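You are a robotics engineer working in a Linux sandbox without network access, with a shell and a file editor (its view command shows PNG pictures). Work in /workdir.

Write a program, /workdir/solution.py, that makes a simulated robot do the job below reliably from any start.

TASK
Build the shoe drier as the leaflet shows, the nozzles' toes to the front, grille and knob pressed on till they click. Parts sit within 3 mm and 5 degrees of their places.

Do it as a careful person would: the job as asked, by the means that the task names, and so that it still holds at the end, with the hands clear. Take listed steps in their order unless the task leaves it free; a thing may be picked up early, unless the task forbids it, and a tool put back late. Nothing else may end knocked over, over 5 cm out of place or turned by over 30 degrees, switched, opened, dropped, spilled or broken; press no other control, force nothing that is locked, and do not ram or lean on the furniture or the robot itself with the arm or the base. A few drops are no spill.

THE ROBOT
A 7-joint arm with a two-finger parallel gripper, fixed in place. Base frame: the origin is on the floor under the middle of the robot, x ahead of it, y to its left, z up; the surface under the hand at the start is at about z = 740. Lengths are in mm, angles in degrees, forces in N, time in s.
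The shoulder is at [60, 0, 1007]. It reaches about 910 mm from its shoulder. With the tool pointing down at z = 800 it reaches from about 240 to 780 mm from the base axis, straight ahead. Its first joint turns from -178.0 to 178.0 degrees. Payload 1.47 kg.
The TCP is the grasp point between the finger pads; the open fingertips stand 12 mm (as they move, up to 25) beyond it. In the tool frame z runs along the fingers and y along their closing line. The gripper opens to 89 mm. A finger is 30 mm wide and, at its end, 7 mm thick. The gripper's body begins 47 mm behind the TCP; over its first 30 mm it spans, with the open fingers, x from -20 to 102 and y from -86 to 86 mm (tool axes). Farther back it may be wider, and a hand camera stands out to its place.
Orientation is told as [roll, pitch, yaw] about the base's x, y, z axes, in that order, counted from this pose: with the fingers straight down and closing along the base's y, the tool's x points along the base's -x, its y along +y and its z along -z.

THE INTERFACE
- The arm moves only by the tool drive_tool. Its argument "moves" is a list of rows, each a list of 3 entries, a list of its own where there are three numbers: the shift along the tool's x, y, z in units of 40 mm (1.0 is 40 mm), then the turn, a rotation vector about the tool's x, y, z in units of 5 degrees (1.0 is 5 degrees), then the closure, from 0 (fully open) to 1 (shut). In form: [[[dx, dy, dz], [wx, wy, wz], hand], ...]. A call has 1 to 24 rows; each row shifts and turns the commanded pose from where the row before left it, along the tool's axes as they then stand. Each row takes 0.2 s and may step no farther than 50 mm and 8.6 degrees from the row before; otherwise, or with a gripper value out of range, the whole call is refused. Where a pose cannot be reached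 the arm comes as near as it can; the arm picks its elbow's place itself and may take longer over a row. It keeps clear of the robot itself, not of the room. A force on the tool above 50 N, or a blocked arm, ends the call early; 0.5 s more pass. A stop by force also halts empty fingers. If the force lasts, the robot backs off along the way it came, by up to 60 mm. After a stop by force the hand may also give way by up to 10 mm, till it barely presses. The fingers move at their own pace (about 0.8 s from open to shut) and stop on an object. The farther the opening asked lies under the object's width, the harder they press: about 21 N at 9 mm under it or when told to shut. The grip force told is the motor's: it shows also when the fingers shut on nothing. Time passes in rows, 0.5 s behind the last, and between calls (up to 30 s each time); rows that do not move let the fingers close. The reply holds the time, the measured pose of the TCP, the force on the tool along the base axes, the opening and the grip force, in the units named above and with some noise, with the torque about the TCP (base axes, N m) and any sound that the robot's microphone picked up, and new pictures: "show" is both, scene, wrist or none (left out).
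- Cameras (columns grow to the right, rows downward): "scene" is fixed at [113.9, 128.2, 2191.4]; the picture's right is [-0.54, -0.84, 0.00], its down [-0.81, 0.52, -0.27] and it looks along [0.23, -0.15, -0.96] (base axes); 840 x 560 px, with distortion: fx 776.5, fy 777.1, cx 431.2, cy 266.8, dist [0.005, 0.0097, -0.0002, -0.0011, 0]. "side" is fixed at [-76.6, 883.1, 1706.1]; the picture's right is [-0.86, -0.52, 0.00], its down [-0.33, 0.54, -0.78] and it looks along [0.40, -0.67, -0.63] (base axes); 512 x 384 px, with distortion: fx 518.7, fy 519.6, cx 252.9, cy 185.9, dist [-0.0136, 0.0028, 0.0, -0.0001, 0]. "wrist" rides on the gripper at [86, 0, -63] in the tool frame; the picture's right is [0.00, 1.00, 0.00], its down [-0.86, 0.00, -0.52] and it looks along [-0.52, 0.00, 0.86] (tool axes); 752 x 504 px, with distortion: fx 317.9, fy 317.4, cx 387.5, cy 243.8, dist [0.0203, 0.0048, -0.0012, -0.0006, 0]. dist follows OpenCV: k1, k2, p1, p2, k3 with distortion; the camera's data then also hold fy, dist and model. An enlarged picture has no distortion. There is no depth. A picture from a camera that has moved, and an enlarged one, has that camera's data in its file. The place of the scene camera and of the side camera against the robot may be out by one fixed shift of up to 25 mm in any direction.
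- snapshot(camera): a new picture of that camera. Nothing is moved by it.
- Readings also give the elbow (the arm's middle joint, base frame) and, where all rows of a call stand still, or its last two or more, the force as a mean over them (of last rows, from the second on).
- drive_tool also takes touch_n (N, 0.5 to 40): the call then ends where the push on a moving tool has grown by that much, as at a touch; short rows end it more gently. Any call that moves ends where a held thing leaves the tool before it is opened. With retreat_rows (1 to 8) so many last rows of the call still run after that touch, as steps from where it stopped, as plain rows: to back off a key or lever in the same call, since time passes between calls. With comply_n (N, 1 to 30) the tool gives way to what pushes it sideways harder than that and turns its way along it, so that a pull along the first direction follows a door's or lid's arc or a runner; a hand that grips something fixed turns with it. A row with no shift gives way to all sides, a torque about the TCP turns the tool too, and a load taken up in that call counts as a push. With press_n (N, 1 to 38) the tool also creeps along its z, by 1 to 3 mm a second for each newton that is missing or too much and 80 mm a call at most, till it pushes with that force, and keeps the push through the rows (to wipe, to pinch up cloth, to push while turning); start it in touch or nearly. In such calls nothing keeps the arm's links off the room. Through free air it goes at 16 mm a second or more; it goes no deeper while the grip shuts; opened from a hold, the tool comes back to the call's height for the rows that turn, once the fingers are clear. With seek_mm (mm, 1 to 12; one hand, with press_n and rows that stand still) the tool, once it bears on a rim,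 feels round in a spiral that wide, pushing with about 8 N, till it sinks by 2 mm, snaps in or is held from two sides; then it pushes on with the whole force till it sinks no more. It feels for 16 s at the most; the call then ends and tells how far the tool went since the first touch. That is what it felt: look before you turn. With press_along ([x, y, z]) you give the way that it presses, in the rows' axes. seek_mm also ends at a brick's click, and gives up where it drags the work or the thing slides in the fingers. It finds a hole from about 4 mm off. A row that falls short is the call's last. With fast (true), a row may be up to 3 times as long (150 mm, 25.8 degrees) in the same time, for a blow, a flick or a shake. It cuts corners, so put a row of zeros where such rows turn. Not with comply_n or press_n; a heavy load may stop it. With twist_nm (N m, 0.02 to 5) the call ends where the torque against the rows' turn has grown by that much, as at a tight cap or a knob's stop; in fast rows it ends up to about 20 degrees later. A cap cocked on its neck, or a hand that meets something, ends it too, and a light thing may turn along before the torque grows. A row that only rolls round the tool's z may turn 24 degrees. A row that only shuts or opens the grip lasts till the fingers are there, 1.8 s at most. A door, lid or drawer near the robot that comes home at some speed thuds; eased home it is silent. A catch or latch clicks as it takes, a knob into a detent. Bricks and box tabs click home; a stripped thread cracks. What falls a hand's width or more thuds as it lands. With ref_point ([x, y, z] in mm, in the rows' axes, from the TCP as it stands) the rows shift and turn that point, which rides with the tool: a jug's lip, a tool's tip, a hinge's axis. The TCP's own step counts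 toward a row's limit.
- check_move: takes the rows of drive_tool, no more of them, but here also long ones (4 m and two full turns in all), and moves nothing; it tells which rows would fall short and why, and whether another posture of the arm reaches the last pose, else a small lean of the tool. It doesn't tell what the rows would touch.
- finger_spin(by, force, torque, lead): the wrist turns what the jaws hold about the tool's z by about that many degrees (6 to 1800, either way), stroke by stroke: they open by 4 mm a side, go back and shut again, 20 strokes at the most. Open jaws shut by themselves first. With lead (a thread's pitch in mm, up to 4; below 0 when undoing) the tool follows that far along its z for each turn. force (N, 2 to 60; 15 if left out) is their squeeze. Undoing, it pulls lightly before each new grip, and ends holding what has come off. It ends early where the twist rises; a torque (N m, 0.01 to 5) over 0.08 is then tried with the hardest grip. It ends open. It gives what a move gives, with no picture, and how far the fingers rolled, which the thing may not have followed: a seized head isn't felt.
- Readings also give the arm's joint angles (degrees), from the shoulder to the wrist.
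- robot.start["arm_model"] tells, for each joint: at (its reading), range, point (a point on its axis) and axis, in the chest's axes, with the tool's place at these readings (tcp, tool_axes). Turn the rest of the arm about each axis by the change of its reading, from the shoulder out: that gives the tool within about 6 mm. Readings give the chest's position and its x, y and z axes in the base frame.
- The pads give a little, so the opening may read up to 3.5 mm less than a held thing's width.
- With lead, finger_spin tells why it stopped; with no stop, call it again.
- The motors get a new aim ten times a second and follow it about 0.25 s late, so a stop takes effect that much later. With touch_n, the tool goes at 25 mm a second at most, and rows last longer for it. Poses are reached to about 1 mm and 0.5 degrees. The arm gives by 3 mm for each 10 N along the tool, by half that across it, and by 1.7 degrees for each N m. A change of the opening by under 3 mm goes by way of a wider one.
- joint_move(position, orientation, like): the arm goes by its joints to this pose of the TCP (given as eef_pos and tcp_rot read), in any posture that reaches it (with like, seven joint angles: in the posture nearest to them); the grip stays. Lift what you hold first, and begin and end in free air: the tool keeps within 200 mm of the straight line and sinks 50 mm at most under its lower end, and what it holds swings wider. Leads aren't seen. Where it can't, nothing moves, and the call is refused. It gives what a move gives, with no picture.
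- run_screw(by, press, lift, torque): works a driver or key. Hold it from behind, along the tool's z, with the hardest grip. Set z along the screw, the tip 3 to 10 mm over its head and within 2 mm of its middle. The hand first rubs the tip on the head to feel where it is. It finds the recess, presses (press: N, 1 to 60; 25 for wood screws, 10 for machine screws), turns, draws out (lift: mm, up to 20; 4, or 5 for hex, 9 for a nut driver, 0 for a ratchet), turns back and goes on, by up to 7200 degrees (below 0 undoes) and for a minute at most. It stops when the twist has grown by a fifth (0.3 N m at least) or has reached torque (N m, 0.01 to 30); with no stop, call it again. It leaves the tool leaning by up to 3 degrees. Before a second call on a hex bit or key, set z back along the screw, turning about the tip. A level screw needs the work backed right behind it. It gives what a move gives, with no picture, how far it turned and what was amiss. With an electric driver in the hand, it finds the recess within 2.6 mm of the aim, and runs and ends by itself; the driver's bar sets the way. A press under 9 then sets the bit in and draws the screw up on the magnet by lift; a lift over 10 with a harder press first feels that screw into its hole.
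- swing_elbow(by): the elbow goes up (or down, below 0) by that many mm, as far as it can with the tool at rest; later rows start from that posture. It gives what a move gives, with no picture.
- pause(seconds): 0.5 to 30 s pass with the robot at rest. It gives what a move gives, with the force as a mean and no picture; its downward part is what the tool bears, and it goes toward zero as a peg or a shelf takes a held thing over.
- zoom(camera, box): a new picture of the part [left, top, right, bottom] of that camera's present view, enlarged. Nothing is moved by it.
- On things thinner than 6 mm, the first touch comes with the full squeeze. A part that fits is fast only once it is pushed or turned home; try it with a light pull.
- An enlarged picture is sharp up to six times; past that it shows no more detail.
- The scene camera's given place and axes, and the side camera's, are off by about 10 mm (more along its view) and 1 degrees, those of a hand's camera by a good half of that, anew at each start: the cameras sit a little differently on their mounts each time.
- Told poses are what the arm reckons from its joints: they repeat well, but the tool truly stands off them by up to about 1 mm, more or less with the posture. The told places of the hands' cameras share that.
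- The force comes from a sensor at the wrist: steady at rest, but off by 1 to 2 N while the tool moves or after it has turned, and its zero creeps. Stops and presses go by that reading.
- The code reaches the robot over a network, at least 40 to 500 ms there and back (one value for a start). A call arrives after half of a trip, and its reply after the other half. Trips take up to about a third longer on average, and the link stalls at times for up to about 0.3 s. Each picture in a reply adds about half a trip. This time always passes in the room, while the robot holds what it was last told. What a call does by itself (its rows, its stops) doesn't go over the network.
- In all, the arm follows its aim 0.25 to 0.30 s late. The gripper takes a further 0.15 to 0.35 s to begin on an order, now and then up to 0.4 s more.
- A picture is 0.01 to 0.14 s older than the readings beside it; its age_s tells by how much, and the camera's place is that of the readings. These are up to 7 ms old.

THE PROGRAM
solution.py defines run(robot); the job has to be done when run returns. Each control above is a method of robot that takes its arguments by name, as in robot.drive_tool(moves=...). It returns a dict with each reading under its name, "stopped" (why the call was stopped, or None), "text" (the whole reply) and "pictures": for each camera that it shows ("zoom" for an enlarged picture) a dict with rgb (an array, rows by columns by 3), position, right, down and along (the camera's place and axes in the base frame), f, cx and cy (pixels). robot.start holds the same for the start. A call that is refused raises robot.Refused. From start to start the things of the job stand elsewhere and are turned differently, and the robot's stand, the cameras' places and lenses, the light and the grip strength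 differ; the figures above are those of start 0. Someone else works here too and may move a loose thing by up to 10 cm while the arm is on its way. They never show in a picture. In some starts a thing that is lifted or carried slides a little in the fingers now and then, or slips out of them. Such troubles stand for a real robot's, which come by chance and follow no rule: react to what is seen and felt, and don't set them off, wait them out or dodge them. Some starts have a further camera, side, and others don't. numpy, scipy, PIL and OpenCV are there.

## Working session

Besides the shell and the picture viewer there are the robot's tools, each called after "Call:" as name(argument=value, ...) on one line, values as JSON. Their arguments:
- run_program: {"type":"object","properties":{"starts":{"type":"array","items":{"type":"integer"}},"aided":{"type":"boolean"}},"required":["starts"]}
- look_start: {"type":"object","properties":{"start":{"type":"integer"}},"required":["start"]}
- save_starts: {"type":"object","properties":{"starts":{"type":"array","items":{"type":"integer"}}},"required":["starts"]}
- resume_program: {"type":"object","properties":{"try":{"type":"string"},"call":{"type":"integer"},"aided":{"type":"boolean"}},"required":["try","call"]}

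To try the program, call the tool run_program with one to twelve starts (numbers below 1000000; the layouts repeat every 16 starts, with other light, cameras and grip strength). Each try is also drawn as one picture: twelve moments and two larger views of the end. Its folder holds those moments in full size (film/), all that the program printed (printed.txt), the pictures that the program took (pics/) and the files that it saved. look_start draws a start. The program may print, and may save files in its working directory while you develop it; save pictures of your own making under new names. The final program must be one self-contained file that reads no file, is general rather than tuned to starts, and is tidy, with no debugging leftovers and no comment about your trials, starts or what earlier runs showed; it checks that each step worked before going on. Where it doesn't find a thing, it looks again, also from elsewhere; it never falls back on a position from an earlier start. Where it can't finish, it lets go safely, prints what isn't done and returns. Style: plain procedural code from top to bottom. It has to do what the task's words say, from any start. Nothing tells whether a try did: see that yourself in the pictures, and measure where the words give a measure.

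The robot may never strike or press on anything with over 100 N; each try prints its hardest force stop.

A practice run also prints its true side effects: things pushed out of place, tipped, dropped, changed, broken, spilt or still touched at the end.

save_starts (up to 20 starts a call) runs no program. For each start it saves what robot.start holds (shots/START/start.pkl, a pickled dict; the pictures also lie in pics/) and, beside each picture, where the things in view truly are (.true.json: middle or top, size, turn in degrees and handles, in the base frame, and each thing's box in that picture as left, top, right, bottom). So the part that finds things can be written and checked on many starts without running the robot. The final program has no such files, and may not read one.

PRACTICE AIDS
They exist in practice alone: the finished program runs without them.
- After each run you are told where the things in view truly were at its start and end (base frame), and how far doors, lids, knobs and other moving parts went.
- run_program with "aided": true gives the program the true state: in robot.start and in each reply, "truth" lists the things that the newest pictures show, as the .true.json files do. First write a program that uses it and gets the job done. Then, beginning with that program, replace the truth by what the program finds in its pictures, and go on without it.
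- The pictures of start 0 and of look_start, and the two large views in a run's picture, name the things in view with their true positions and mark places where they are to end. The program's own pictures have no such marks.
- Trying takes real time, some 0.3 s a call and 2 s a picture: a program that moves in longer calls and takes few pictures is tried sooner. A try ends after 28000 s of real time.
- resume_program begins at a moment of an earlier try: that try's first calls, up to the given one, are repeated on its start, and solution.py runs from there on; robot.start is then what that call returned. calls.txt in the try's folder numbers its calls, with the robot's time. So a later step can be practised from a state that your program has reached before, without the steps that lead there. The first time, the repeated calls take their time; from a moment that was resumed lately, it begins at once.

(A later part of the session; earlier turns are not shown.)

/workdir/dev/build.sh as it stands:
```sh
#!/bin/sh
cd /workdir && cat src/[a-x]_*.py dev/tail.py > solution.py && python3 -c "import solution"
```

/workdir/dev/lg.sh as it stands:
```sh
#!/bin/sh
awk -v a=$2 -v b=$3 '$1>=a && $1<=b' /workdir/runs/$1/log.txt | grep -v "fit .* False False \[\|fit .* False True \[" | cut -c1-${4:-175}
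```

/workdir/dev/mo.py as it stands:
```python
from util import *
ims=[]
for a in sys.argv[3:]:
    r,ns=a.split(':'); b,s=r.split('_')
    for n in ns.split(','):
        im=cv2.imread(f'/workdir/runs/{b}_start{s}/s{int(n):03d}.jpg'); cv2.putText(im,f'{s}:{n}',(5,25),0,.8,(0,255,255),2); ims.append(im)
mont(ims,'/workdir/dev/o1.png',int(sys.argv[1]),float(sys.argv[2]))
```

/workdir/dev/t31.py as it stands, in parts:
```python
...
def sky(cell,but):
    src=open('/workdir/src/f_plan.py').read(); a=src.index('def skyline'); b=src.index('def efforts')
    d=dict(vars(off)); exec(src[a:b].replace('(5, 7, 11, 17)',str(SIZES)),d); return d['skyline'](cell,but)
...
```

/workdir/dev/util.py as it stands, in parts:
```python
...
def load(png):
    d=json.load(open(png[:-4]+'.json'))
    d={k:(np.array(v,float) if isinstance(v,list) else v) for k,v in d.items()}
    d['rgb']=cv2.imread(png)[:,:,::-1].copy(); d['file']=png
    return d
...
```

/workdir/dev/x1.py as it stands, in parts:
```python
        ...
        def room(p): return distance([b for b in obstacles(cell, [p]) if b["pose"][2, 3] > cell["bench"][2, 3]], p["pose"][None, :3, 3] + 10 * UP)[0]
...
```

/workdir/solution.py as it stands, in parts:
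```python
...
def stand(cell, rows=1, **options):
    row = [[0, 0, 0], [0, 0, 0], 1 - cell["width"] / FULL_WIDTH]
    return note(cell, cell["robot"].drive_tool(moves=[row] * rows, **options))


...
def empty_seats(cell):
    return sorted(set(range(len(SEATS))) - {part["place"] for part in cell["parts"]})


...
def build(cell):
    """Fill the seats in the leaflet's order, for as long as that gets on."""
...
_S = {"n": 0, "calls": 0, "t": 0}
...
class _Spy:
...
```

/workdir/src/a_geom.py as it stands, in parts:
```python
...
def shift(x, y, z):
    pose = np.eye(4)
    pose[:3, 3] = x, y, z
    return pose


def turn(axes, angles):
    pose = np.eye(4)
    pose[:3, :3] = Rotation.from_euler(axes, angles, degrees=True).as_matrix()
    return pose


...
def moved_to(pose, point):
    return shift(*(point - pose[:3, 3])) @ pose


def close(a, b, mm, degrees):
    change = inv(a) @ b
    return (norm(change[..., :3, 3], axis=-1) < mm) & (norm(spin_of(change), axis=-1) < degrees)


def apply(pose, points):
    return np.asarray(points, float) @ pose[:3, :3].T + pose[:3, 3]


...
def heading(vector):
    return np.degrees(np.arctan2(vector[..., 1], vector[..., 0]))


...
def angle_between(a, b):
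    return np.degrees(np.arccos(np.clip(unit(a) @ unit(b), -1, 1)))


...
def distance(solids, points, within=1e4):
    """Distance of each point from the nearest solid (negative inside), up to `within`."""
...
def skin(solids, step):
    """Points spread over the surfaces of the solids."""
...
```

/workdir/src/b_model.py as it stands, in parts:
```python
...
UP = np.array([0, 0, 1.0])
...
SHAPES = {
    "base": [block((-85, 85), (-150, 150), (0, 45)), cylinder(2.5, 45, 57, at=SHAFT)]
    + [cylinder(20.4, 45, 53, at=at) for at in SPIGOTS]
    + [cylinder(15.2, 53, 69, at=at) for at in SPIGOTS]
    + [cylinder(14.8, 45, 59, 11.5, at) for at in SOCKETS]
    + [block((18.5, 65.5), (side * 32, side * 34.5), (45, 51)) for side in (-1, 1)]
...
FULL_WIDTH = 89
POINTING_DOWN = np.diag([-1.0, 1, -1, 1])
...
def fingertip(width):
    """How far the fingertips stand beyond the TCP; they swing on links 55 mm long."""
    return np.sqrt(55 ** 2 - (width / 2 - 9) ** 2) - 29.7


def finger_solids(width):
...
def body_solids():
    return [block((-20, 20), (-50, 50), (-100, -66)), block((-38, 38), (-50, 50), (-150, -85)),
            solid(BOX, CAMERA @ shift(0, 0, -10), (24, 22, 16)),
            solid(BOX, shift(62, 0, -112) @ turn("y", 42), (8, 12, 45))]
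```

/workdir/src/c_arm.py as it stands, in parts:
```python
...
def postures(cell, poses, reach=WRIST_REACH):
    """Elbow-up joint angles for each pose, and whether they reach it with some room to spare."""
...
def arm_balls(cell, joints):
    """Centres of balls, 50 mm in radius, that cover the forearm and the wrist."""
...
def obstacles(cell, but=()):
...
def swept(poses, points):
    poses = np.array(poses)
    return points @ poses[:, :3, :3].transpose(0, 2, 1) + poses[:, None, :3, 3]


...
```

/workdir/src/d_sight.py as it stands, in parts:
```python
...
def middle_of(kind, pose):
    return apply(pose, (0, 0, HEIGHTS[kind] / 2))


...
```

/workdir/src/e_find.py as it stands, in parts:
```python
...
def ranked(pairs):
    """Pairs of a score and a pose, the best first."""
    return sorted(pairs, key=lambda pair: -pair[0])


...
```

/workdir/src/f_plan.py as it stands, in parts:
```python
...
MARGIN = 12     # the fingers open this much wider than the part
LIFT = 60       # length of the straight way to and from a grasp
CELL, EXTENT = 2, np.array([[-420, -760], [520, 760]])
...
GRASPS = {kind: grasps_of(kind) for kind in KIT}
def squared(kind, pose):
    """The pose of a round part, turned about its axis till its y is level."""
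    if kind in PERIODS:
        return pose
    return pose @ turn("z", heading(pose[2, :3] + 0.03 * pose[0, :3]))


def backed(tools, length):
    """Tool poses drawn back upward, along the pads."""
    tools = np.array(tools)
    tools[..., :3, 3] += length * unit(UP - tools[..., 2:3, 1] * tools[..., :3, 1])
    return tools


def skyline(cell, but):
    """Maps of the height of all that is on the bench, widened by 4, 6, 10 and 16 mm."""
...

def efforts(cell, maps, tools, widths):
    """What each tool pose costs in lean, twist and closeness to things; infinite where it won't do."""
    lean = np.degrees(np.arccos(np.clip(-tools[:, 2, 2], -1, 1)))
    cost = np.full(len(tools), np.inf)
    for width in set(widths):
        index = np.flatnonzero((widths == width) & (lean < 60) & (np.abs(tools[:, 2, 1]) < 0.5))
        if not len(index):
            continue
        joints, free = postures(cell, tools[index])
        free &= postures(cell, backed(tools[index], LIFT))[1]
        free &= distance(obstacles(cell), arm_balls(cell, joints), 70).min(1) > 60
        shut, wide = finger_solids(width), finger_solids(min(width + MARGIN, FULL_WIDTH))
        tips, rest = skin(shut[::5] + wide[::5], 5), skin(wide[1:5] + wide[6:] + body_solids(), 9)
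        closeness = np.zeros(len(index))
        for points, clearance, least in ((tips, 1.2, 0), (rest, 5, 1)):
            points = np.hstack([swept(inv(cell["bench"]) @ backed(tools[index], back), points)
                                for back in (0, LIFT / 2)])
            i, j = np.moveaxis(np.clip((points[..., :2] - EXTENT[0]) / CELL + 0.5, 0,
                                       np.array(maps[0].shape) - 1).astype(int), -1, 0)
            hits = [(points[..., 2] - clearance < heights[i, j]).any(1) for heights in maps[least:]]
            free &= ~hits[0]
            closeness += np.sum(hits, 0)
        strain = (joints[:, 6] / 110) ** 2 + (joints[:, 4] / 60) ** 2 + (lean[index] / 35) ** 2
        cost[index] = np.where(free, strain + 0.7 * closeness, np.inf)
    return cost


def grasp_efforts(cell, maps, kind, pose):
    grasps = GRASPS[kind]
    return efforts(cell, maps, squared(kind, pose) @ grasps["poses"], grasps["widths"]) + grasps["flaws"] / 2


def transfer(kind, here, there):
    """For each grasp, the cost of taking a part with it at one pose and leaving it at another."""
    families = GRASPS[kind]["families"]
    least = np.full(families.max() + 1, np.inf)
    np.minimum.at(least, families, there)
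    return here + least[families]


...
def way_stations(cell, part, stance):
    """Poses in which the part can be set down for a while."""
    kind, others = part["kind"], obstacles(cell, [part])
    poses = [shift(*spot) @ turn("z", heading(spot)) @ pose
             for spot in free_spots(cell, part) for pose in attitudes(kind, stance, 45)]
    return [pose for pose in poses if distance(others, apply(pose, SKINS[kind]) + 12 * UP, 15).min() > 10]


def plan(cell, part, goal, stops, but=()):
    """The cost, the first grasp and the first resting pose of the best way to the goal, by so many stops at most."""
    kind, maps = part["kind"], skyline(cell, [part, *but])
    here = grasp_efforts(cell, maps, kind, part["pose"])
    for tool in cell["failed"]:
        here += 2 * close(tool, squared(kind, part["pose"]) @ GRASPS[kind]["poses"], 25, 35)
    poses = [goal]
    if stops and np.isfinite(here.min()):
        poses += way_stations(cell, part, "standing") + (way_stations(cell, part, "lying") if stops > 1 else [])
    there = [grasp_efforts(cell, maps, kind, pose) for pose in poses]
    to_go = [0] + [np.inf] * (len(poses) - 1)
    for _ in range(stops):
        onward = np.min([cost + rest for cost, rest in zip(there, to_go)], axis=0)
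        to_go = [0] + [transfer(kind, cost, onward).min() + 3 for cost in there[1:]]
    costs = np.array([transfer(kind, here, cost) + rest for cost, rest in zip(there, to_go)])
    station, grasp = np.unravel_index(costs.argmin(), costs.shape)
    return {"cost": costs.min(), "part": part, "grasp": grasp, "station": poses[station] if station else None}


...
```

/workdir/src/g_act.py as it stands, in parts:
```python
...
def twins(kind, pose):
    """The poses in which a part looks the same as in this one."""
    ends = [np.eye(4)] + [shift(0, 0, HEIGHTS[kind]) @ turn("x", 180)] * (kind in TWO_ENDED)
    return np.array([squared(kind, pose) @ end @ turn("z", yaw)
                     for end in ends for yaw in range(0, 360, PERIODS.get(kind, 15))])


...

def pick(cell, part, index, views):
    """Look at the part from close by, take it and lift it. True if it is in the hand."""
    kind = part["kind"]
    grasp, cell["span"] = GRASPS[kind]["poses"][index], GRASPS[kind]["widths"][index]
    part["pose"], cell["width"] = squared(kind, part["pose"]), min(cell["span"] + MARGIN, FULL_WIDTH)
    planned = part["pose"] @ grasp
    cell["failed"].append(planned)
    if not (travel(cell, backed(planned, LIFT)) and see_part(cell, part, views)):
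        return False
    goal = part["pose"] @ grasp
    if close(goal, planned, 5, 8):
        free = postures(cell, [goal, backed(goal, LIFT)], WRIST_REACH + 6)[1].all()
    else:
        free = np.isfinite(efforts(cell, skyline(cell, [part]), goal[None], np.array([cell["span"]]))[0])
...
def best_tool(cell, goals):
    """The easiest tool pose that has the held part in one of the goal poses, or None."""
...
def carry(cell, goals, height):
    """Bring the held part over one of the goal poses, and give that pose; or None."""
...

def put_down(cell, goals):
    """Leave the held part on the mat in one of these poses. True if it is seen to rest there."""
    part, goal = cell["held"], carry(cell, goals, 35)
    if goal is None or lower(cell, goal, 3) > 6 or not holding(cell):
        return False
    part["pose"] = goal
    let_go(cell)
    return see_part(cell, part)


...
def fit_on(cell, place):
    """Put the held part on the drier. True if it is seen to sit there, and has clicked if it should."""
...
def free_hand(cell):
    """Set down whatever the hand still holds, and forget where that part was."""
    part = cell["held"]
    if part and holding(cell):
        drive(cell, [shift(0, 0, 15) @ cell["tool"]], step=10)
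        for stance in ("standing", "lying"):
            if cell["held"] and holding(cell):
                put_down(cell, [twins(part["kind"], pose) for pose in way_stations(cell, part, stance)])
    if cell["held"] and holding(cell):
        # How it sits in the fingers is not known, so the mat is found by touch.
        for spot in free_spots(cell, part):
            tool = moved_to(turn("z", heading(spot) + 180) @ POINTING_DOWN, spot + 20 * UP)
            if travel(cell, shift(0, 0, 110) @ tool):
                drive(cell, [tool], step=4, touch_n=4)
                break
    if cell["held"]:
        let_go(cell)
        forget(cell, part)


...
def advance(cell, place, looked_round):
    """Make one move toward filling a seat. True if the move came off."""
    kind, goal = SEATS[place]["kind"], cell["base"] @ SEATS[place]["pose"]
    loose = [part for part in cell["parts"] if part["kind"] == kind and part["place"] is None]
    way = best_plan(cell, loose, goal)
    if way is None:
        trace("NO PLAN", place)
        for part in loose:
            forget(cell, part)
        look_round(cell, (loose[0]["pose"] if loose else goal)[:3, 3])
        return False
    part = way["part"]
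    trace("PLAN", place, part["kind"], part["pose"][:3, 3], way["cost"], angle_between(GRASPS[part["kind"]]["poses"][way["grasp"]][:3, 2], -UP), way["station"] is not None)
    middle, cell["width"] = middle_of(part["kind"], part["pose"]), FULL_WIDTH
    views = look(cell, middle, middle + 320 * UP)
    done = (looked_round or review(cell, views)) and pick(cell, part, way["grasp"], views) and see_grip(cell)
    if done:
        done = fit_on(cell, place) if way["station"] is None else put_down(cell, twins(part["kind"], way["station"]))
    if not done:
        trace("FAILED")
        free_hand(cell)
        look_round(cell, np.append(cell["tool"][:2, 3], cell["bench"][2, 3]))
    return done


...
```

```bash
cd /workdir; cp -r src src_019; python - <<'E'
p='src/f_plan.py'
s=open(p).read()
old=s[s.index("def efforts("):s.index("def grasp_efforts(")]
new='''def headroom(cell, maps, points):
    """How high the points are over each of the maps."""
    points = apply(inv(cell["bench"]), points)
    cells = np.clip((points[..., :2] - EXTENT[0]) / CELL + 0.5, 0, np.array(maps[0].shape) - 1).astype(int)
    return np.array([points[..., 2] - heights[cells[..., 0], cells[..., 1]] for heights in maps])


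def efforts(cell, maps, tools, widths):
    """What each tool pose costs in lean, twist and closeness to things; infinite where it won't do."""
    lean = np.degrees(np.arccos(np.clip(-tools[:, 2, 2], -1, 1)))
    cost = np.full(len(tools), np.inf)
    for width in set(widths):
        index = np.flatnonzero((widths == width) & (lean < 60) & (np.abs(tools[:, 2, 1]) < 0.5))
        if not len(index):
            continue
        joints, free = postures(cell, tools[index])
        free &= postures(cell, backed(tools[index], LIFT))[1]
        free &= distance(obstacles(cell), arm_balls(cell, joints), 70).min(1) > 60
        shut, wide = finger_solids(width), finger_solids(min(width + MARGIN, FULL_WIDTH))
        tips, rest = skin(shut[::5] + wide[::5], 5), skin(wide[1:5] + wide[6:] + body_solids(), 9)
        closeness = np.zeros(len(index))
        for points, clearance, least in ((tips, 1.2, 0), (rest, 5, 1)):
            points = np.hstack([swept(backed(tools[index], back), points) for back in (0, LIFT / 2)])
            hits = headroom(cell, maps[least:], points).min(-1) < clearance
            free &= ~hits[0]
            closeness += hits.sum(0)
        strain = (joints[:, 6] / 110) ** 2 + (joints[:, 4] / 60) ** 2 + (lean[index] / 35) ** 2
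        cost[index] = np.where(free, strain + 0.7 * closeness, np.inf)
    return cost


'''
s=s.replace(old,new)
old=s[s.index("def plan("):]
new='''def misgivings(cell, tools):
    """An extra cost for grasps like those that have failed."""
    return sum(2 * close(tool, tools, 25, 35) for tool in cell["failed"])


def plan(cell, part, goal, stops):
    """The first move of the best way to the goal by so many stops at most: a grasp, and where to stop, if at all."""
    kind, maps = part["kind"], skyline(cell, [part])
    grasps = GRASPS[kind]
    here = grasp_efforts(cell, maps, kind, part["pose"]) + misgivings(cell, squared(kind, part["pose"]) @ grasps["poses"])
    poses = [goal]
    if stops and np.isfinite(here.min()):
        poses += way_stations(cell, part, "standing") + (way_stations(cell, part, "lying") if stops > 1 else [])
    there = [grasp_efforts(cell, maps, kind, pose) for pose in poses]
    to_go = [0] + [np.inf] * (len(poses) - 1)
    for _ in range(stops):
        onward = np.min([cost + rest for cost, rest in zip(there, to_go)], axis=0)
        to_go = [0] + [transfer(kind, cost, onward).min() + 3 for cost in there[1:]]
    costs = np.array([transfer(kind, here, cost) + rest for cost, rest in zip(there, to_go)])
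    stop, best = np.unravel_index(costs.argmin(), costs.shape)
    return {"cost": costs.min(), "part": part, "grasp": grasps["poses"][best], "width": grasps["widths"][best],
            "stations": [poses[stop]] if stop else []}


def pinches(cell, maps, frame, points):
    """A few ways to pinch the points with the tool turned like the frame: tool pose, width and flaw of each."""
    points, sides = apply(inv(frame), points), np.full((2, 64, 64), -99, np.float32)
    for side, sign in zip(sides, (1, -1)):
        np.maximum.at(side, tuple(np.int32(points[:, ::2].T / 2 + 32.5)), np.float32(sign * points[:, 1]))
    # For each place of the fingertips: where the two pads would touch, and the most that lies right between them.
    x, z = np.mgrid[-64:64:2, -64:64:2]
    left, right, thickness = [np.maximum.accumulate(cv2.dilate(side, np.ones((15, 1))), axis=1)
                              for side in (*sides, sides.sum(0))]
    slant = np.maximum(*[cv2.morphologyEx(side, cv2.MORPH_GRADIENT, np.ones((3, 3))) for side in (left, right)])
    skew = left + right - thickness
    firm = (thickness > 12) & (thickness < 86) & (slant < 2) & (skew < 1) & (z < points[:, 2].min() + 45)
    tips, widths = np.stack([x, (left - right) / 2, z], -1)[firm], (left + right)[firm].astype(float).round()
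    flaws = (slant + skew + (np.abs(x) + np.abs(z - 10)) / 30)[firm]
    outer = np.outer(np.minimum(widths + MARGIN, FULL_WIDTH) / 2, (0, 1, 0))
    corners = np.array([tips + side * outer + (edge, side * out, -back) for edge in (-15, 0, 15) for side in (-1, 1)
                        for out, back in ((-MARGIN / 2, 0), (7, 0), (12, 17), (19, 38), (34, 50))])
    order = np.argsort(flaws)
    order = order[headroom(cell, maps[:1], apply(frame, corners))[0].min(0)[order] > 1.2]
    return [(frame @ shift(*tips[i] - fingertip(widths[i]) * UP), widths[i], flaws[i])
            for i in order[::len(order) // 3 + 1]]


def extraction(cell, part):
    """A move that takes a part by any pinch that fits, and leaves it where there is more room."""
    kind, maps, holds = part["kind"], skyline(cell, [part]), []
    pose = squared(kind, part["pose"])
    points, facing = apply(pose, skin(SHAPES[kind], 1.2)), heading(pose[:3, 0 if abs(pose[2, 2]) > 0.9 else 2])
    for yaw, roll, pitch in itertools.product(range(0, 360, 10), range(-24, 25, 12), range(-40, 41, 20)):
        frame = turn("z", facing + yaw) @ POINTING_DOWN @ turn("XY", (roll, pitch))
        holds += pinches(cell, maps, moved_to(frame, middle_of(kind, pose)), points)
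    if not holds:
        return {"cost": np.inf}
    tools, widths, flaws = map(np.array, zip(*holds))
    costs = efforts(cell, maps, tools, widths) + flaws + misgivings(cell, tools)
    return {"cost": costs.min(), "part": part, "grasp": inv(pose) @ tools[costs.argmin()], "width": widths[costs.argmin()],
            "stations": way_stations(cell, part, "standing") + way_stations(cell, part, "lying")}


def best_plan(cell, parts, goal):
    """The next move that brings one of the parts toward the goal, or makes room for that; or None."""
    for stops in (0, 1, 3):
        plans = [way for way in (plan(cell, part, goal, stops) for part in parts) if np.isfinite(way["cost"])]
        if plans:
            # A tube that lies needs the arm low, so it goes before the drier has grown.
            return min(plans, key=lambda way: (way["part"]["kind"] != "air tube" or way["part"]["pose"][2, 2] > 0.5,
                                               way["cost"]))
    near = [(-norm(other["pose"][:3, 3] - part["pose"][:3, 3]), other)
            for part in parts for other in cell["parts"] if other["place"] is None]
    ways = (extraction(cell, other) for nearness, other in ranked(near) if nearness > -140)
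    return next((way for way in ways if np.isfinite(way["cost"])), None)
'''
s=s.replace(old,new)
open(p,'w').write(s)
p='src/g_act.py'
s=open(p).read()
s=s.replace('''def pick(cell, part, index, views):
    """Look at the part from close by, take it and lift it. True if it is in the hand."""
    kind = part["kind"]
    grasp, cell["span"] = GRASPS[kind]["poses"][index], GRASPS[kind]["widths"][index]
    part["pose"], cell["width"] = squared(kind, part["pose"]), min(cell["span"] + MARGIN, FULL_WIDTH)
''','''def pick(cell, way, views):
    """Look at the part from close by, take it and lift it. True if it is in the hand."""
    part, grasp, cell["span"] = way["part"], way["grasp"], way["width"]
    part["pose"], cell["width"] = squared(part["kind"], part["pose"]), min(cell["span"] + MARGIN, FULL_WIDTH)
''')
s=s.replace('''angle_between(GRASPS[part["kind"]]["poses"][way["grasp"]][:3, 2], -UP), way["station"] is not None)''','''angle_between(way["grasp"][:3, 2], -UP), way["width"], len(way["stations"]))''')
s=s.replace('pick(cell, part, way["grasp"], views)','pick(cell, way, views)')
s=s.replace('''fit_on(cell, place) if way["station"] is None else put_down(cell, twins(part["kind"], way["station"]))''','''put_down(cell, way["stations"]) if way["stations"] else fit_on(cell, place)''')
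s=s.replace('''def put_down(cell, goals):
    """Leave the held part on the mat in one of these poses. True if it is seen to rest there."""
    part, goal = cell["held"], carry(cell, goals, 35)
''','''def put_down(cell, stations):
    """Leave the held part on the mat in one of these poses. True if it is seen to rest there."""
    part = cell["held"]
    goal = carry(cell, [twins(part["kind"], pose) for pose in stations], 35)
''')
s=s.replace('''put_down(cell, [twins(part["kind"], pose) for pose in way_stations(cell, part, stance)])''','''put_down(cell, way_stations(cell, part, stance))''')
open(p,'w').write(s)
E
cd dev; cat > t32.py <<'E'
# chain of moves for the saved drops
import off
from off import *
off.trace=lambda *a: None
def chain(cell,part,goal):
    out=[]
    for k in range(7):
        w=best_plan(cell,[part],goal)
        if w is None: return out+['FAIL']
        out.append(('' if w['part'] is part else 'other:')+('X' if len(w['stations'])>1 else '')+f"{w['cost']:.0f}w{w['width']:.0f}")
        if not w['stations']: return out
        cell.update(held=w['part'],grip=inv(w['grasp']),span=w['width'])
        t=best_tool(cell,[twins(w['part']['kind'],p) for p in w['stations']]); cell['held']=None
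        if t is None: out[-1]+='(notool)'; w['part']['pose']=w['stations'][-1]
        else: w['part']['pose']=t@cell['grip']
    return out+['LOOP']
if __name__=='__main__':
  for f in sorted(glob.glob('drops/*.pkl'))[int(sys.argv[2])::int(sys.argv[3])]:
    cell,part,goal,ok=pickle.load(open(f,'rb'))
    if ok!=(sys.argv[1]=='ok'): continue
    t0=time.time(); print(f,part['kind'],apply(inv(cell['bench']),middle_of(part['kind'],part['pose'])).round(),part['pose'][2,:3].round(1),' '.join(chain(cell,part,goal)),round(time.time()-t0),flush=True)
E
export OMP_NUM_THREADS=1; (timeout 560 python t32.py bad 0 2 > d1.txt 2>&1 &) ; timeout 560 python t32.py bad 1 2 > d2.txt 2>&1; cat d1.txt d2.txt
```

```text
drops/1_105.pkl collar [ -9. -80.  53.] [0. 0. 1.] X2w54 2w54 4
drops/1_13.pkl knob [-122.  -27.   15.] [-1. -0. -0.] X2w30 10w30 4
drops/1_24.pkl collar [  3. -81.  53.] [-0. -0. -1.] X3w54 1w54 5
drops/1_28.pkl nozzle [-133.   27.   18.] [ 0. -1.  0.] X4w48 14w75 0w36 6
drops/1_3.pkl collar [-11. -39.  72.] [-0.6  0.8  0. ] X1w54 6w54 4
drops/1_31.pkl riser [   7. -174.   18.] [-0.5  0.8 -0. ] X3w72 10w36 5w36 11
drops/1_35.pkl nozzle [ -37. -233.   34.] [-0.9  0.4  0.3] X1w36(notool) 26w36 13w75 0w36 27
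drops/1_5.pkl collar [ -3. 102.  72.] [-0.5  0.8  0. ] X0w54 6w54 4
drops/1_53.pkl cartridge [-104. -112.   10.] [ 0.9 -0.5  0. ] X1w42 5w21 3
drops/1_55.pkl collar [ -4. -75.  53.] [0. 0. 1.] X3w54 2w54 4
drops/1_66.pkl nozzle [-104. -109.   26.] [-0.7 -0.6  0.4] X5w27 21w36 14w75 0w36 16
drops/1_75.pkl air tube [132.  70.   8.] [-0.8  0.5  0. ] FAIL 3
drops/1_79.pkl air tube [139. 269.   8.] [-0.6  0.8 -0. ] X1w36 4w36 3
drops/1_9.pkl nozzle [-131. -108.   18.] [0. 1. 0.] X2w57 19w36 12w75 1w36 13
drops/1_91.pkl nozzle [-21. -74.  66.] [ 0.5 -0.1 -0.9] X5w29 24w36 13w75 0w36 11
drops/1_97.pkl riser [  1. -96.  63.] [-0.2  1.   0. ] X3w67 10w36 5w36 8
drops/1_99.pkl nozzle [-38.  13.  80.] [-0.6  0.8 -0. ] X2w25 14w75 1w36 13
drops/2_108.pkl air tube [ 7. 69. 68.] [-0.5 -0.9 -0.1] X7w35 5w36 3
drops/2_11.pkl cartridge [-110. -247.   10.] [ 0.1 -1.   0. ] X5w23 8w21 3
drops/2_119.pkl cartridge [-68.  71.  55.] [0.4 0.9 0. ] X2w21 4w21 3
drops/2_120.pkl air tube [-7. 17. 63.] [0. 1. 0.] X3w85 5w36 3
drops/2_139.pkl nozzle [  10. -238.   24.] [-0.6  0.7  0.3] X2w47(notool) 26w36 13w75 0w36 21
drops/2_140.pkl nozzle [ -0. -89.  63.] [ 0. -1.  0.] X7w14 14w75 0w36 4
drops/2_142.pkl nozzle [  10. -191.   18.] [0. 1. 0.] X1w36 18w36 12w75 0w36 12
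drops/2_28.pkl air tube [134.  97.   8.] [ 0.9  0.4 -0. ] X5w35 4w36 3
drops/2_42.pkl nozzle [   2. -135.   63.] [0. 1. 0.] X5w76 13w75 0w36 5
drops/1_100.pkl nozzle [ -30. -179.   18.] [ 0. -1.  0.] X3w26 15w75 0w36 6
drops/1_11.pkl nozzle [ -7. -95.  72.] [-0.8  0.5  0.4] FAIL 3
drops/1_30.pkl nozzle [ 115. -135.   33.] [ 0. -0.  1.] X4w40 0w36 3
drops/1_43.pkl nozzle [ -83. -152.   63.] [-0.5 -0.8 -0.2] X3w38(notool) 22w36 12w75 1w36 28
drops/1_45.pkl nozzle [ 15. 201.  18.] [ 0. -1.  0.] X2w64 13w75 0w36 16
drops/1_65.pkl nozzle [ 58. -61.  67.] [ 0.5  0.3 -0.8] X3w34 22w36 12w75 1w36 17
drops/1_67.pkl nozzle [-105. -198.   18.] [0. 1. 0.] X2w36 20w25 12w75 1w36 25
drops/1_70.pkl grille [-133.   88.   12.] [-0. -0.  1.] X1w76 3w54 2
drops/1_81.pkl nozzle [-14. -17.  63.] [ 0. -1.  0.] X4w56 15w75 0w36 4
drops/1_89.pkl air tube [-16.  80.  73.] [-0.   1.   0.2] X2w36 4w36 3
drops/1_90.pkl nozzle [ -34. -274.   18.] [ 0. -1.  0.] X1w36 20w36 13w75 0w36 12
drops/2_103.pkl riser [-7. 84. 67.] [-0.  -1.   0.2] X6w37 5w36 3
drops/2_109.pkl cartridge [-123.  -64.   10.] [-0.6 -0.8  0. ] X1w42 8w21 3
drops/2_110.pkl nozzle [-112. -141.   22.] [-0.4 -0.9  0.2] X3w48(notool) 27w36 22w36 12w75 0w36 22
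drops/2_12.pkl collar [ 4. 65. 53.] [ 0. -0. -1.] X2w54 1w54 3
drops/2_141.pkl nozzle [  -2. -122.   65.] [-0.2  1.   0.1] X7w19(notool) 26w36 13w75 0w36 13
drops/2_143.pkl nozzle [ -8. -70.  63.] [ 0.2 -1.  -0. ] X6w85 14w75 0w36 4
drops/2_21.pkl nozzle [ -2. -80.  63.] [ 0. -1.  0.] other:X0w38 FAIL 6
drops/2_47.pkl riser [ 144. -129.    8.] [ 0.6 -0.8  0. ] X6w68 10w36 5w36 7
drops/2_69.pkl air tube [133.  28.   8.] [1.  0.2 0. ] X2w85 5w36 2
drops/2_90.pkl nozzle [ 17. -58.  66.] [ 0.5 -0.1 -0.9] X2w31 23w36 13w75 1w36 13
drops/2_96.pkl air tube [135. -33.   8.] [ 0.9 -0.4 -0. ] FAIL 2
drops/2_98.pkl air tube [-115.   66.   18.] [ 0.8 -0.6  0. ] X7w34 4w36 3
```

```bash
cd /workdir; ls dev; sed -n 528,536p runs/019_start63/calls.txt | cut -c1-150; tail -n +27 dev/d1.txt
```

```text
a.txt
b.txt
build.sh
cal.pkl
cal2.pkl
cell0.pkl
cell1.pkl
cell10.pkl
cell11.pkl
cell12.pkl
cell13.pkl
cell14.pkl
cell15.pkl
cell2.pkl
cell3.pkl
cell4.pkl
cell5.pkl
cell6.pkl
cell7.pkl
cell8.pkl
cell9.pkl
cell_ud.pkl
d1.txt
d2.txt
drops
e1.py
e2.py
e3.py
exp_holds.py
lg.sh
m1.py
m2.py
m3.py
m4.py
m5.py
m6.py
m7.py
m8.py
m9.py
meas.py
mo.py
mont.py
o1.png
o_cartridge.png
o_knob.png
o_nozzle.png
o_riser.png
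off.py
rep.py
slides.py
sum.sh
t1.py
t10.py
t11.py
t12.py
t13.py
t14.py
t15.py
t16.py
t17.py
t18.py
t19.py
t2.py
t20.py
t21.py
t22.py
t23.py
t24.py
t25.py
t26.py
t27.py
t28.py
t29.py
t3.py
t30.py
t31.py
t32.py
t4.py
t5.py
t6.py
t7.py
t8.py
t9.py
tail.py
util.py
x1.py
x2.py
xlib.py
528 809.1 s drive_tool
529 812.6 s drive_tool
530 814.3 s drive_tool
531 816.2 s drive_tool
532 816.3 s zoom
533 818.6 s drive_tool
534 819.6 s drive_tool
535 822.4 s joint_move
536 823.2 s drive_tool
```

```bash
cd /workdir; cat > dev/resume.py <<'E'
# python dev/resume.py RUN call [python statement to fix up cell]
import sys, base64, json, glob, os
run,n=sys.argv[1],int(sys.argv[2]); os.system('sh /workdir/dev/build.sh')
b=base64.b64encode(open(f'/workdir/runs/{run}/c{n:03d}.pkl','rb').read()).decode()
j=json.load(open(sorted(glob.glob(f'/workdir/runs/{run}/pics/*_wrist.json'))[0]))
open('/workdir/solution.py','a').write(f'''
import base64
def run(robot):
    spy = _Spy(robot); spy.start = {{"pictures": {{"wrist": {{"rgb": np.zeros((504, 752, 3)), "f": {j.get("f",j.get("fx"))}, "cx": {j["cx"]}, "cy": {j["cy"]}}}}}}}
    cell = _S["cell"] = _pickle.loads(base64.b64decode("{b}")); cell["robot"] = spy
    {sys.argv[3] if len(sys.argv)>3 else "pass"}
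    global survey
    _survey = survey
    def survey(cell):
        global survey
        survey = _survey
    stand(cell); build(cell); print(empty_seats(cell))
''')
E
python dev/resume.py 019_start63 532 '[p.update(place=17) for p in cell["parts"] if p["place"] is None and p["pose"][2,3]>900]'; tail -12 solution.py | cut -c1-200
```

```text
import base64
def run(robot):
    spy = _Spy(robot); spy.start = {"pictures": {"wrist": {"rgb": np.zeros((504, 752, 3)), "f": 317.9, "cx": 387.5, "cy": 243.8}}}
    cell = _S["cell"] = _pickle.loads(base64.b64decode("gASV9BkAAAAAAAB9lCiMA2FybZR9lCiMAmF0lF2UKEdAUJKPXCj1w0fASFmZmZmZmkfAReKPXCj1w0dAXQeuFHrhSEfAQAAAAAAAAEdAWVZmZmZmZkfAYyCj1wo9cWWMBXJhbmdllF2UKF2U
    [p.update(place=17) for p in cell["parts"] if p["place"] is None and p["pose"][2,3]>900]
    global survey
    _survey = survey
    def survey(cell):
        global survey
        survey = _survey
    stand(cell); build(cell); print(empty_seats(cell))
```

Call:
resume_program(try="019_start63", call=532)

```text
start 63: the program ran to its end; ended at 981 s after 107 calls; force stops 0; side effects: none; picture: runs/020_start63/film.png
truly, at the start (base frame, mm): drip collar middle [432.0, 444.0, 758.0], turned 24.0 degrees; air tube middle [716.0, 510.0, 757.0], turned -4.0 degrees; nozzle middle [450.0, -175.0, 784.0], turned -90.0 degrees; drip collar middle [624.0, 376.0, 758.0], turned -2.0 degrees; air tube middle [555.0, 307.0, 792.0], turned -171.0 degrees; nozzle middle [450.0, -285.0, 784.0], turned -90.0 degrees; drip collar middle [745.0, 321.0, 754.0], turned 84.0 degrees; air tube middle [461.0, 338.0, 792.0], turned 96.0 degrees; riser tube middle [707.0, -197.0, 782.0], turned -119.0 degrees; nozzle middle [565.0, -175.0, 784.0],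 turned -90.0 degrees; drip collar middle [526.0, 415.0, 758.0], turned 18.0 degrees; air tube middle [633.0, 307.0, 792.0], turned 116.0 degrees; riser tube middle [703.0, -264.0, 782.0], turned 125.0 degrees; nozzle middle [565.0, -285.0, 784.0], turned -90.0 degrees; charcoal cartridge middle [383.0, -291.0, 772.0], turned 44.0 degrees; charcoal cartridge middle [407.0, -129.0, 772.0], turned -9.0 degrees
truly, at the end (base frame, mm): drip collar middle [648.0, -60.0, 803.0], turned -36.0 degrees; air tube middle [647.0, 161.0, 845.0], turned -44.0 degrees; nozzle middle [546.0, -60.0, 906.0], turned -89.0 degrees; drip collar middle [557.0, 160.0, 803.0], turned -1.0 degrees; air tube middle [647.0, -60.0, 845.0], turned 158.0 degrees; nozzle middle [636.0, 161.0, 956.0], turned -90.0 degrees; drip collar middle [557.0, -60.0, 803.0], turned -21.0 degrees; air tube middle [557.0, -61.0, 845.0], turned 51.0 degrees; riser tube middle [647.0, -61.0, 905.0], turned -105.0 degrees; nozzle middle [546.0, 161.0, 906.0], turned -91.0 degrees; drip collar middle [647.0, 160.0, 803.0], turned 18.0 degrees; air tube middle [557.0, 160.0, 845.0], turned 98.0 degrees; riser tube middle [648.0, 161.0, 905.0], turned -153.0 degrees; nozzle middle [634.0, -60.0, 956.0], turned -90.0 degrees; charcoal cartridge middle [566.0, 5.0, 817.0], turned 47.0 degrees; charcoal cartridge middle [566.0, 96.0, 817.0], turned 61.0 degrees
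[]
```

```bash
cd /workdir; sh dev/build.sh; cut -c1-190 runs/020_start63/log.txt; cd dev; python mo.py 4 0.55 020_63:1,2,3,4,5,6,7,8
```

```text
  1  817.3 PLAN 18 nozzle [600.34  71.38 813.61] 4.83 90.62 57.00 96
  9  829.2 see nozzle 0.84 [ 0.92 -0.58 -0.  ] 0.24 s001.jpg
 13  836.5 closed 55.10 57.00 [-0.97  0.62  0.12] [-0.    0.2  -0.26] [0.80 0.80 0.30] 23.10
 15  838.4 grip nozzle [0.83 0.85 0.83] [-0.99  0.52  1.39] [ 0.2  -1.16 -0.09] s002.jpg
 19  844.5 grip nozzle [0.87 0.86 0.84] [-0.16 -0.04  0.08] [0.02 0.13 0.05] s003.jpg
 21  848.8 lowered [ 0.1   0.32 -1.57] [-0.40 -0.40 2.20] False
 24  852.0 see nozzle 0.84 [ 1.25  0.1  -0.  ] 0.21 s004.jpg
 24  852.0 PLAN 18 nozzle [645.91 443.32 769.16] 20.08 90.00 25 1
 32  870.0 see nozzle 0.85 [-0.7   0.   -1.56] 0.29 s005.jpg
 36  877.8 closed 20.80 25 [-0.41 -0.39 -0.59] [0.12 0.03 0.4 ] [0.00 0.00 0.00] 20.60
 38  879.6 grip nozzle [0.87 0.83 0.81] [-0.52  0.07 -0.5 ] [ 0.32  0.14 -0.56] s006.jpg
 42  885.6 grip nozzle [0.85 0.81 0.78] [ 0.09 -0.   -0.57] [0.57 0.21 0.01] s007.jpg
 44  889.9 lowered [ 0.35  0.4  -1.42] [-0.60 -0.40 3.20] False
 47  893.2 see nozzle 0.82 [ 0.84  0.22 -2.09] 0.71 s008.jpg
 47  893.2 PLAN 18 nozzle [677.71 408.52 767.07] 11.91 48.72 75 1
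 55  904.9 see nozzle 0.80 [ 0.67  0.02 -0.  ] 0.15 s009.jpg
 59  912.4 closed 71.90 75 [ 0.15 -0.48  1.08] [-0.31 -0.17  0.02] [-0.40 0.20 0.10] 25.90
 61  914.5 grip nozzle [0.77 0.73 0.69 0.67] [0.94 0.78 0.22] [-0.15  0.56  0.43] s010.jpg
 65  923.0 grip nozzle [0.75 0.72 0.69 0.67] [ 0.11  0.05 -0.12] [-0.16  0.03  0.01] s011.jpg
 67  927.7 lowered [ 0.    0.51 -0.27] [-0.20 -0.10 0.70] True
 70  930.7 see nozzle 0.83 [-1.39  1.56 -0.  ] 0.00 s012.jpg
 70  930.7 PLAN 18 nozzle [451.6  331.99 749.92] 0.00 0.00 36 0
 78  940.4 see nozzle 0.94 [ 0.6 -0.3 -0. ] 0.00 s013.jpg
 82  947.0 closed 34.60 36 [-0.29  0.1   0.57] [-0.2   0.1  -0.25] [0.30 0.20 0.90] 25.30
 84  948.9 grip nozzle [0.91 0.88 0.85] [-0.78  0.35 -0.11] [-0.22 -0.74 -0.45] s014.jpg
 88  954.9 grip nozzle [0.92 0.84 0.82] [0.17 0.65 0.12] [-0.62  0.2   0.04] s015.jpg
 89  954.9 seat riser 0.87 134 [ 0.26 -0.47 -0.13] [-0.08 -0.06  0.  ] s016.jpg
 91  961.4 lowered [ 0.07 -0.47 -0.18] [-0.90 0.20 3.90] False
 94  965.0 see nozzle 0.99 [ 0.21 -0.12 -0.  ] 0.00 s017.jpg
 94  965.0 LEFT 18 0.24 0.26
107  980.5 INSPECT 4 knob [ 0.   -0.    1.66] 0.94 0.37 0.00
107  980.5 INSPECT 3 cartridge [-0.   -0.   -2.48] 0.87 0.35 0.00
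107  980.5 INSPECT 2 cartridge [ 0.   -0.    3.53] 0.89 0.38 0.00
107  980.5 INSPECT 14 riser [ 0.  -0.  -2.1] 0.94 0.46 0.00
107  980.5 INSPECT 13 riser [ 0.   -0.    1.47] 0.91 0.96 0.00
107  980.5 INSPECT 7 collar [-0.   -0.   -0.55] 0.75 0.14 0.00
107  980.5 INSPECT 6 collar [ 0.    0.   -2.28] 0.79 0.70 0.00
107  980.5 INSPECT 5 collar [-0. -0. -1.] 0.82 0.55 0.00
107  980.5 INSPECT 8 collar [ 0.   -0.   -3.96] 0.84 0.52 0.00
107  980.5 INSPECT 11 air tube [-0.    0.    3.76] 0.83 0.76 0.00
107  980.5 INSPECT 10 air tube [0.   0.   1.03] 0.81 0.25 0.00
107  980.5 INSPECT 12 air tube [-0.    0.   -1.65] 0.79 0.99 0.00
107  980.5 INSPECT 1 grille [-0.  -0.  -0.1] 0.94 0.12 0.10
107  980.5 INSPECT 15 nozzle [ 0.   0.  -1.6] 0.85 0.98 1.60
107  980.5 INSPECT 16 nozzle [-0.   -0.    0.86] 0.87 1.24 0.86
107  980.5 INSPECT 17 nozzle [ 0.    0.   -0.19] 0.84 0.83 0.19
107  980.5 INSPECT 9 air tube [0.   0.   5.45] 0.83 0.85 0.00
107  980.5 INSPECT 18 nozzle [-0.   0.   0.3] 0.80 0.87 0.30
107  980.5 views [s018.jpg s019.jpg s020.jpg]
```

View /workdir/dev/o1.png

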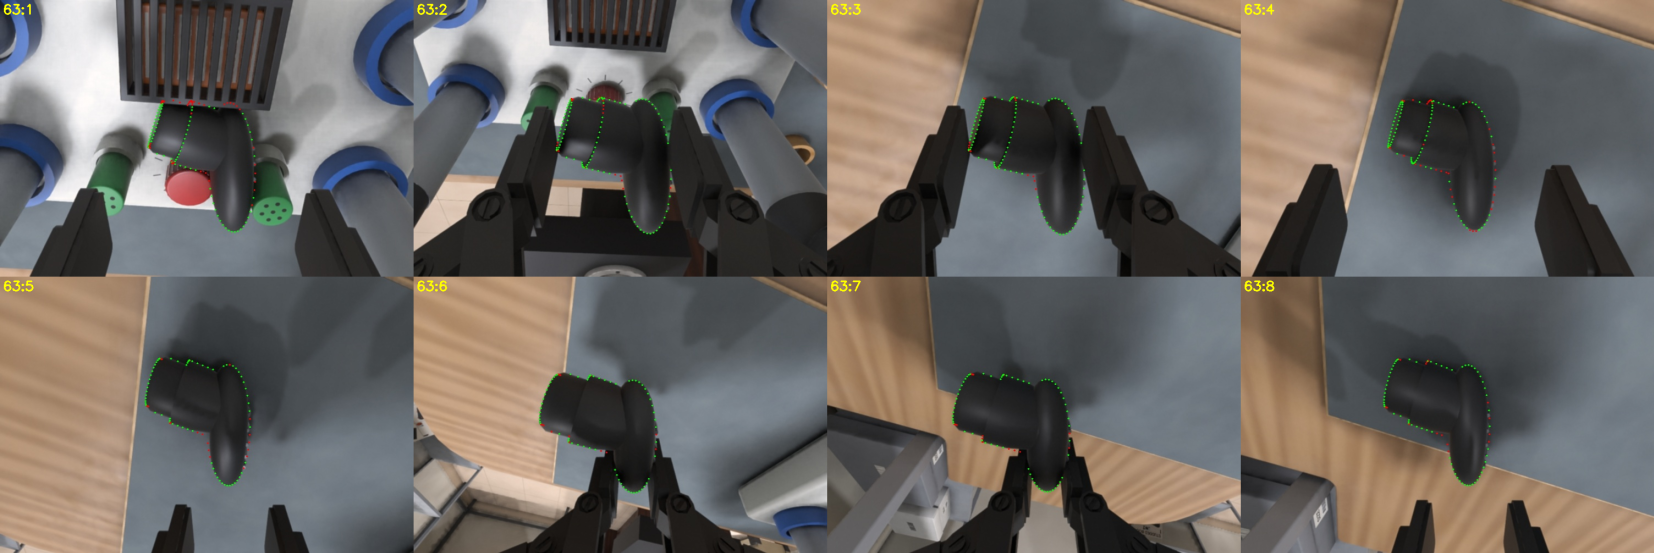

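```bash
cd /workdir; for d in runs/018_* runs/019_*; do echo -n "$d "; grep "INSPECT 1[3-8]" $d/log.txt | tail -6 | sort -k4n | awk '{printf "%s:%s/%s ", $4, $(NF-1), $NF}'; echo; done; ls runs/019_start59 | grep -v "pkl\|jpg"; sh dev/lg.sh 019_start62 60 125 170 | grep -v " fit "; sh dev/lg.sh 019_start66 130 190 170 | grep -v " fit "
```

```text
runs/018_start28 13:0.64/0.00 14:1.39/0.00 15:0.64/0.01 16:1.02/0.30 17:0.48/0.56 18:1.71/0.53 
runs/018_start33 13:1.09/0.00 14:0.89/0.00 15:0.80/1.50 16:0.56/0.43 17:0.78/0.04 18:0.64/1.04 
runs/018_start36 13:1.17/0.00 14:0.72/0.00 15:0.60/0.01 16:1.58/1.44 17:1.12/0.18 18:0.86/2.08 
runs/018_start37 13:0.38/0.00 14:1.76/0.00 15:0.27/0.69 16:0.80/0.49 17:0.87/0.68 18:1.05/1.42 
runs/018_start38 13:1.48/0.00 14:0.52/0.00 15:1.22/1.09 16:1.04/0.63 17:1.26/1.85 18:0.91/2.94 
runs/018_start39 13:0.68/0.00 14:1.61/0.78 15:0.61/0.44 16:1.50/1.65 17:0.43/0.40 18:0.47/2.35 
runs/018_start42 13:1.42/0.00 14:0.71/0.00 15:1.21/0.65 16:1.34/0.19 17:1.31/0.17 18:1.01/1.72 
runs/018_start43 13:1.52/0.00 14:0.68/0.00 15:1.20/0.38 16:0.70/0.73 17:1.16/0.63 18:1.37/3.15 
runs/018_start44 13:2.21/0.00 14:0.26/0.00 15:1.03/1.20 16:0.86/0.42 17:2.07/0.90 18:1.55/0.99 
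runs/018_start45 13:1.03/0.00 14:0.68/0.00 15:0.63/0.53 16:0.41/0.60 17:1.08/0.96 18:1.03/1.58 
runs/018_start46 13:0.56/0.00 14:1.74/0.78 15:0.40/0.80 16:0.39/0.57 17:0.62/1.57 18:0.90/0.73 
runs/018_start50 13:0.63/0.00 14:0.67/0.00 15:1.08/1.10 16:0.76/1.95 17:1.67/0.58 18:1.22/0.48 
runs/019_start49 13:1.16/0.00 14:0.81/0.00 15:1.31/0.93 16:1.44/0.07 17:1.11/0.29 18:1.00/0.37 
runs/019_start51 13:0.31/0.00 14:0.83/0.00 15:1.22/0.20 16:0.81/0.37 17:0.31/1.06 18:1.41/0.44 
runs/019_start52 13:0.63/0.00 14:1.26/0.00 15:1.13/0.49 16:1.27/0.49 17:0.71/0.64 18:1.69/0.88 
runs/019_start54 13:1.00/0.00 14:1.52/0.00 15:0.99/1.26 16:0.94/0.14 17:1.45/1.16 18:1.83/1.40 
runs/019_start55 13:1.08/0.00 14:0.99/0.00 15:0.40/0.66 16:0.92/0.47 17:0.92/0.81 18:1.31/1.38 
runs/019_start56 13:0.56/0.00 14:0.40/0.00 15:0.56/1.33 16:0.63/0.96 17:0.83/0.14 18:0.01/0.02 
runs/019_start58 13:0.15/0.00 14:1.15/0.00 15:0.30/0.58 16:1.15/0.56 17:0.52/0.16 18:0.57/0.79 
runs/019_start59 13:1.69/0.00 14:1.73/0.00 15:0.52/0.77 16:0.42/0.83 17:2.10/0.38 18:1.73/1.20 
runs/019_start62 13:0.56/0.00 14:1.06/0.00 15:0.79/0.06 16:0.84/1.87 17:0.34/0.37 18:1.73/0.55 
runs/019_start63 13:0.96/0.00 14:0.93/0.00 15:0.93/1.65 16:1.41/1.68 17:0.84/0.13 
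runs/019_start64 13:1.03/0.00 14:0.59/0.00 15:0.93/0.18 16:1.62/0.39 17:1.11/0.09 18:0.85/1.35 
runs/019_start66 13:0.36/0.00 14:0.51/0.00 15:1.30/1.43 16:1.12/0.27 17:0.49/0.94 18:1.16/3.68 
calls.txt
film
film.png
log.txt
pics
printed.txt
replies.txt
solution.py
 67   94.6 SURVEY 10 {}
 67   94.6 PLAN 0 filter [417.98 277.58 749.78] 0.62 0.00 False
 76  141.6 see filter 0.03 [ 0.83 -1.3   5.53] 6.66 s001.jpg
 76  141.6 FAILED
 89  161.5 in seat filter 0.85
 89  161.5 ROUND 3 {}
 89  161.5 NO PLAN 0
102  180.2 in seat filter 0.00
102  180.2 ROUND 3 {}
102  180.2 PLAN 0 filter [422.44 200.6  749.78] 1.31 0.00 False
110  195.9 see filter 1.00 [0.58 0.38 0.  ] 0.00 s002.jpg
114  204.2 closed 61.90 61.00 [-0.77 -0.82  0.16] [ 0.   -0.3  -0.09] [0.10 0.30 0.70] 22.30
116  206.6 grip filter [0.99 0.96 0.94] [-0.14 -0.15  0.09] [-0.03  0.53 -0.09] s003.jpg
120  213.2 grip filter [0.88 0.86 0.83] [-0.1  -0.    0.12] [ 0.   -0.45 -0.07] s004.jpg
121  213.2 seat base 0.99 108 [-0.06 -0.06  0.2 ] [ 0.08 -0.   -0.03] s005.jpg
123  220.5 lowered [ 0.17  0.54 -0.36] [-0.10 0.10 0.80] True
131  218.9 see air tube 0.74 [ 0.53  0.27 -0.  ] 0.00 s004.jpg
131  218.9 PLAN 0 filter [762.37 386.91 747.68] 6.21 45.00 False
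139  232.0 see filter 0.96 [-1.38  2.79  4.51] 9.46 s005.jpg
143  239.5 closed 62.50 61.00 [ 0.49 -0.38 -0.35] [-0.22  0.12 -0.03] [-0.20 0.20 0.60] 24.00
145  241.5 grip filter [0.79 0.96 0.93] [1.06 0.7  2.09] [ 0.07  3.55 -0.32] s006.jpg
145  241.5 NO TOOL
145  241.5 FAILED
150  247.7 grip filter [0.97 0.95 0.92] [ 0.46  0.41 -0.24] [-1.15  0.06 -0.84] s007.jpg
152  252.3 lowered [0.54 0.26 2.47] [-0.20 0.00 1.30] True
155  255.6 see filter 0.97 [-0.62  0.68  0.  ] 0.00 s008.jpg
168  270.1 ROUND 3 {}
168  270.1 PLAN 0 filter [661.28 390.79 750.96] 1.46 12.00 False
176  279.8 see filter 0.98 [ 0.8   0.64 -0.  ] 0.00 s009.jpg
180  286.6 closed 40.00 39.00 [-0.71 -0.52  1.18] [ 0.11 -0.1  -0.06] [0.00 0.00 0.70] 24.10
182  288.8 grip filter [0.99 0.97 0.94] [ 0.32  0.84 -0.08] [0.16 0.04 0.08] s010.jpg
186  293.7 grip filter [0.99 0.97 0.94] [ 0.07 -0.21  0.02] [0.55 0.16 0.19] s011.jpg
187  293.7 seat base 1.00 130 [ 0.59  0.28 -0.18] [ 0.03  0.07 -0.06] s012.jpg
189  298.8 lowered [ 0.41 -0.62  7.04] [-0.20 0.00 0.30] True
```

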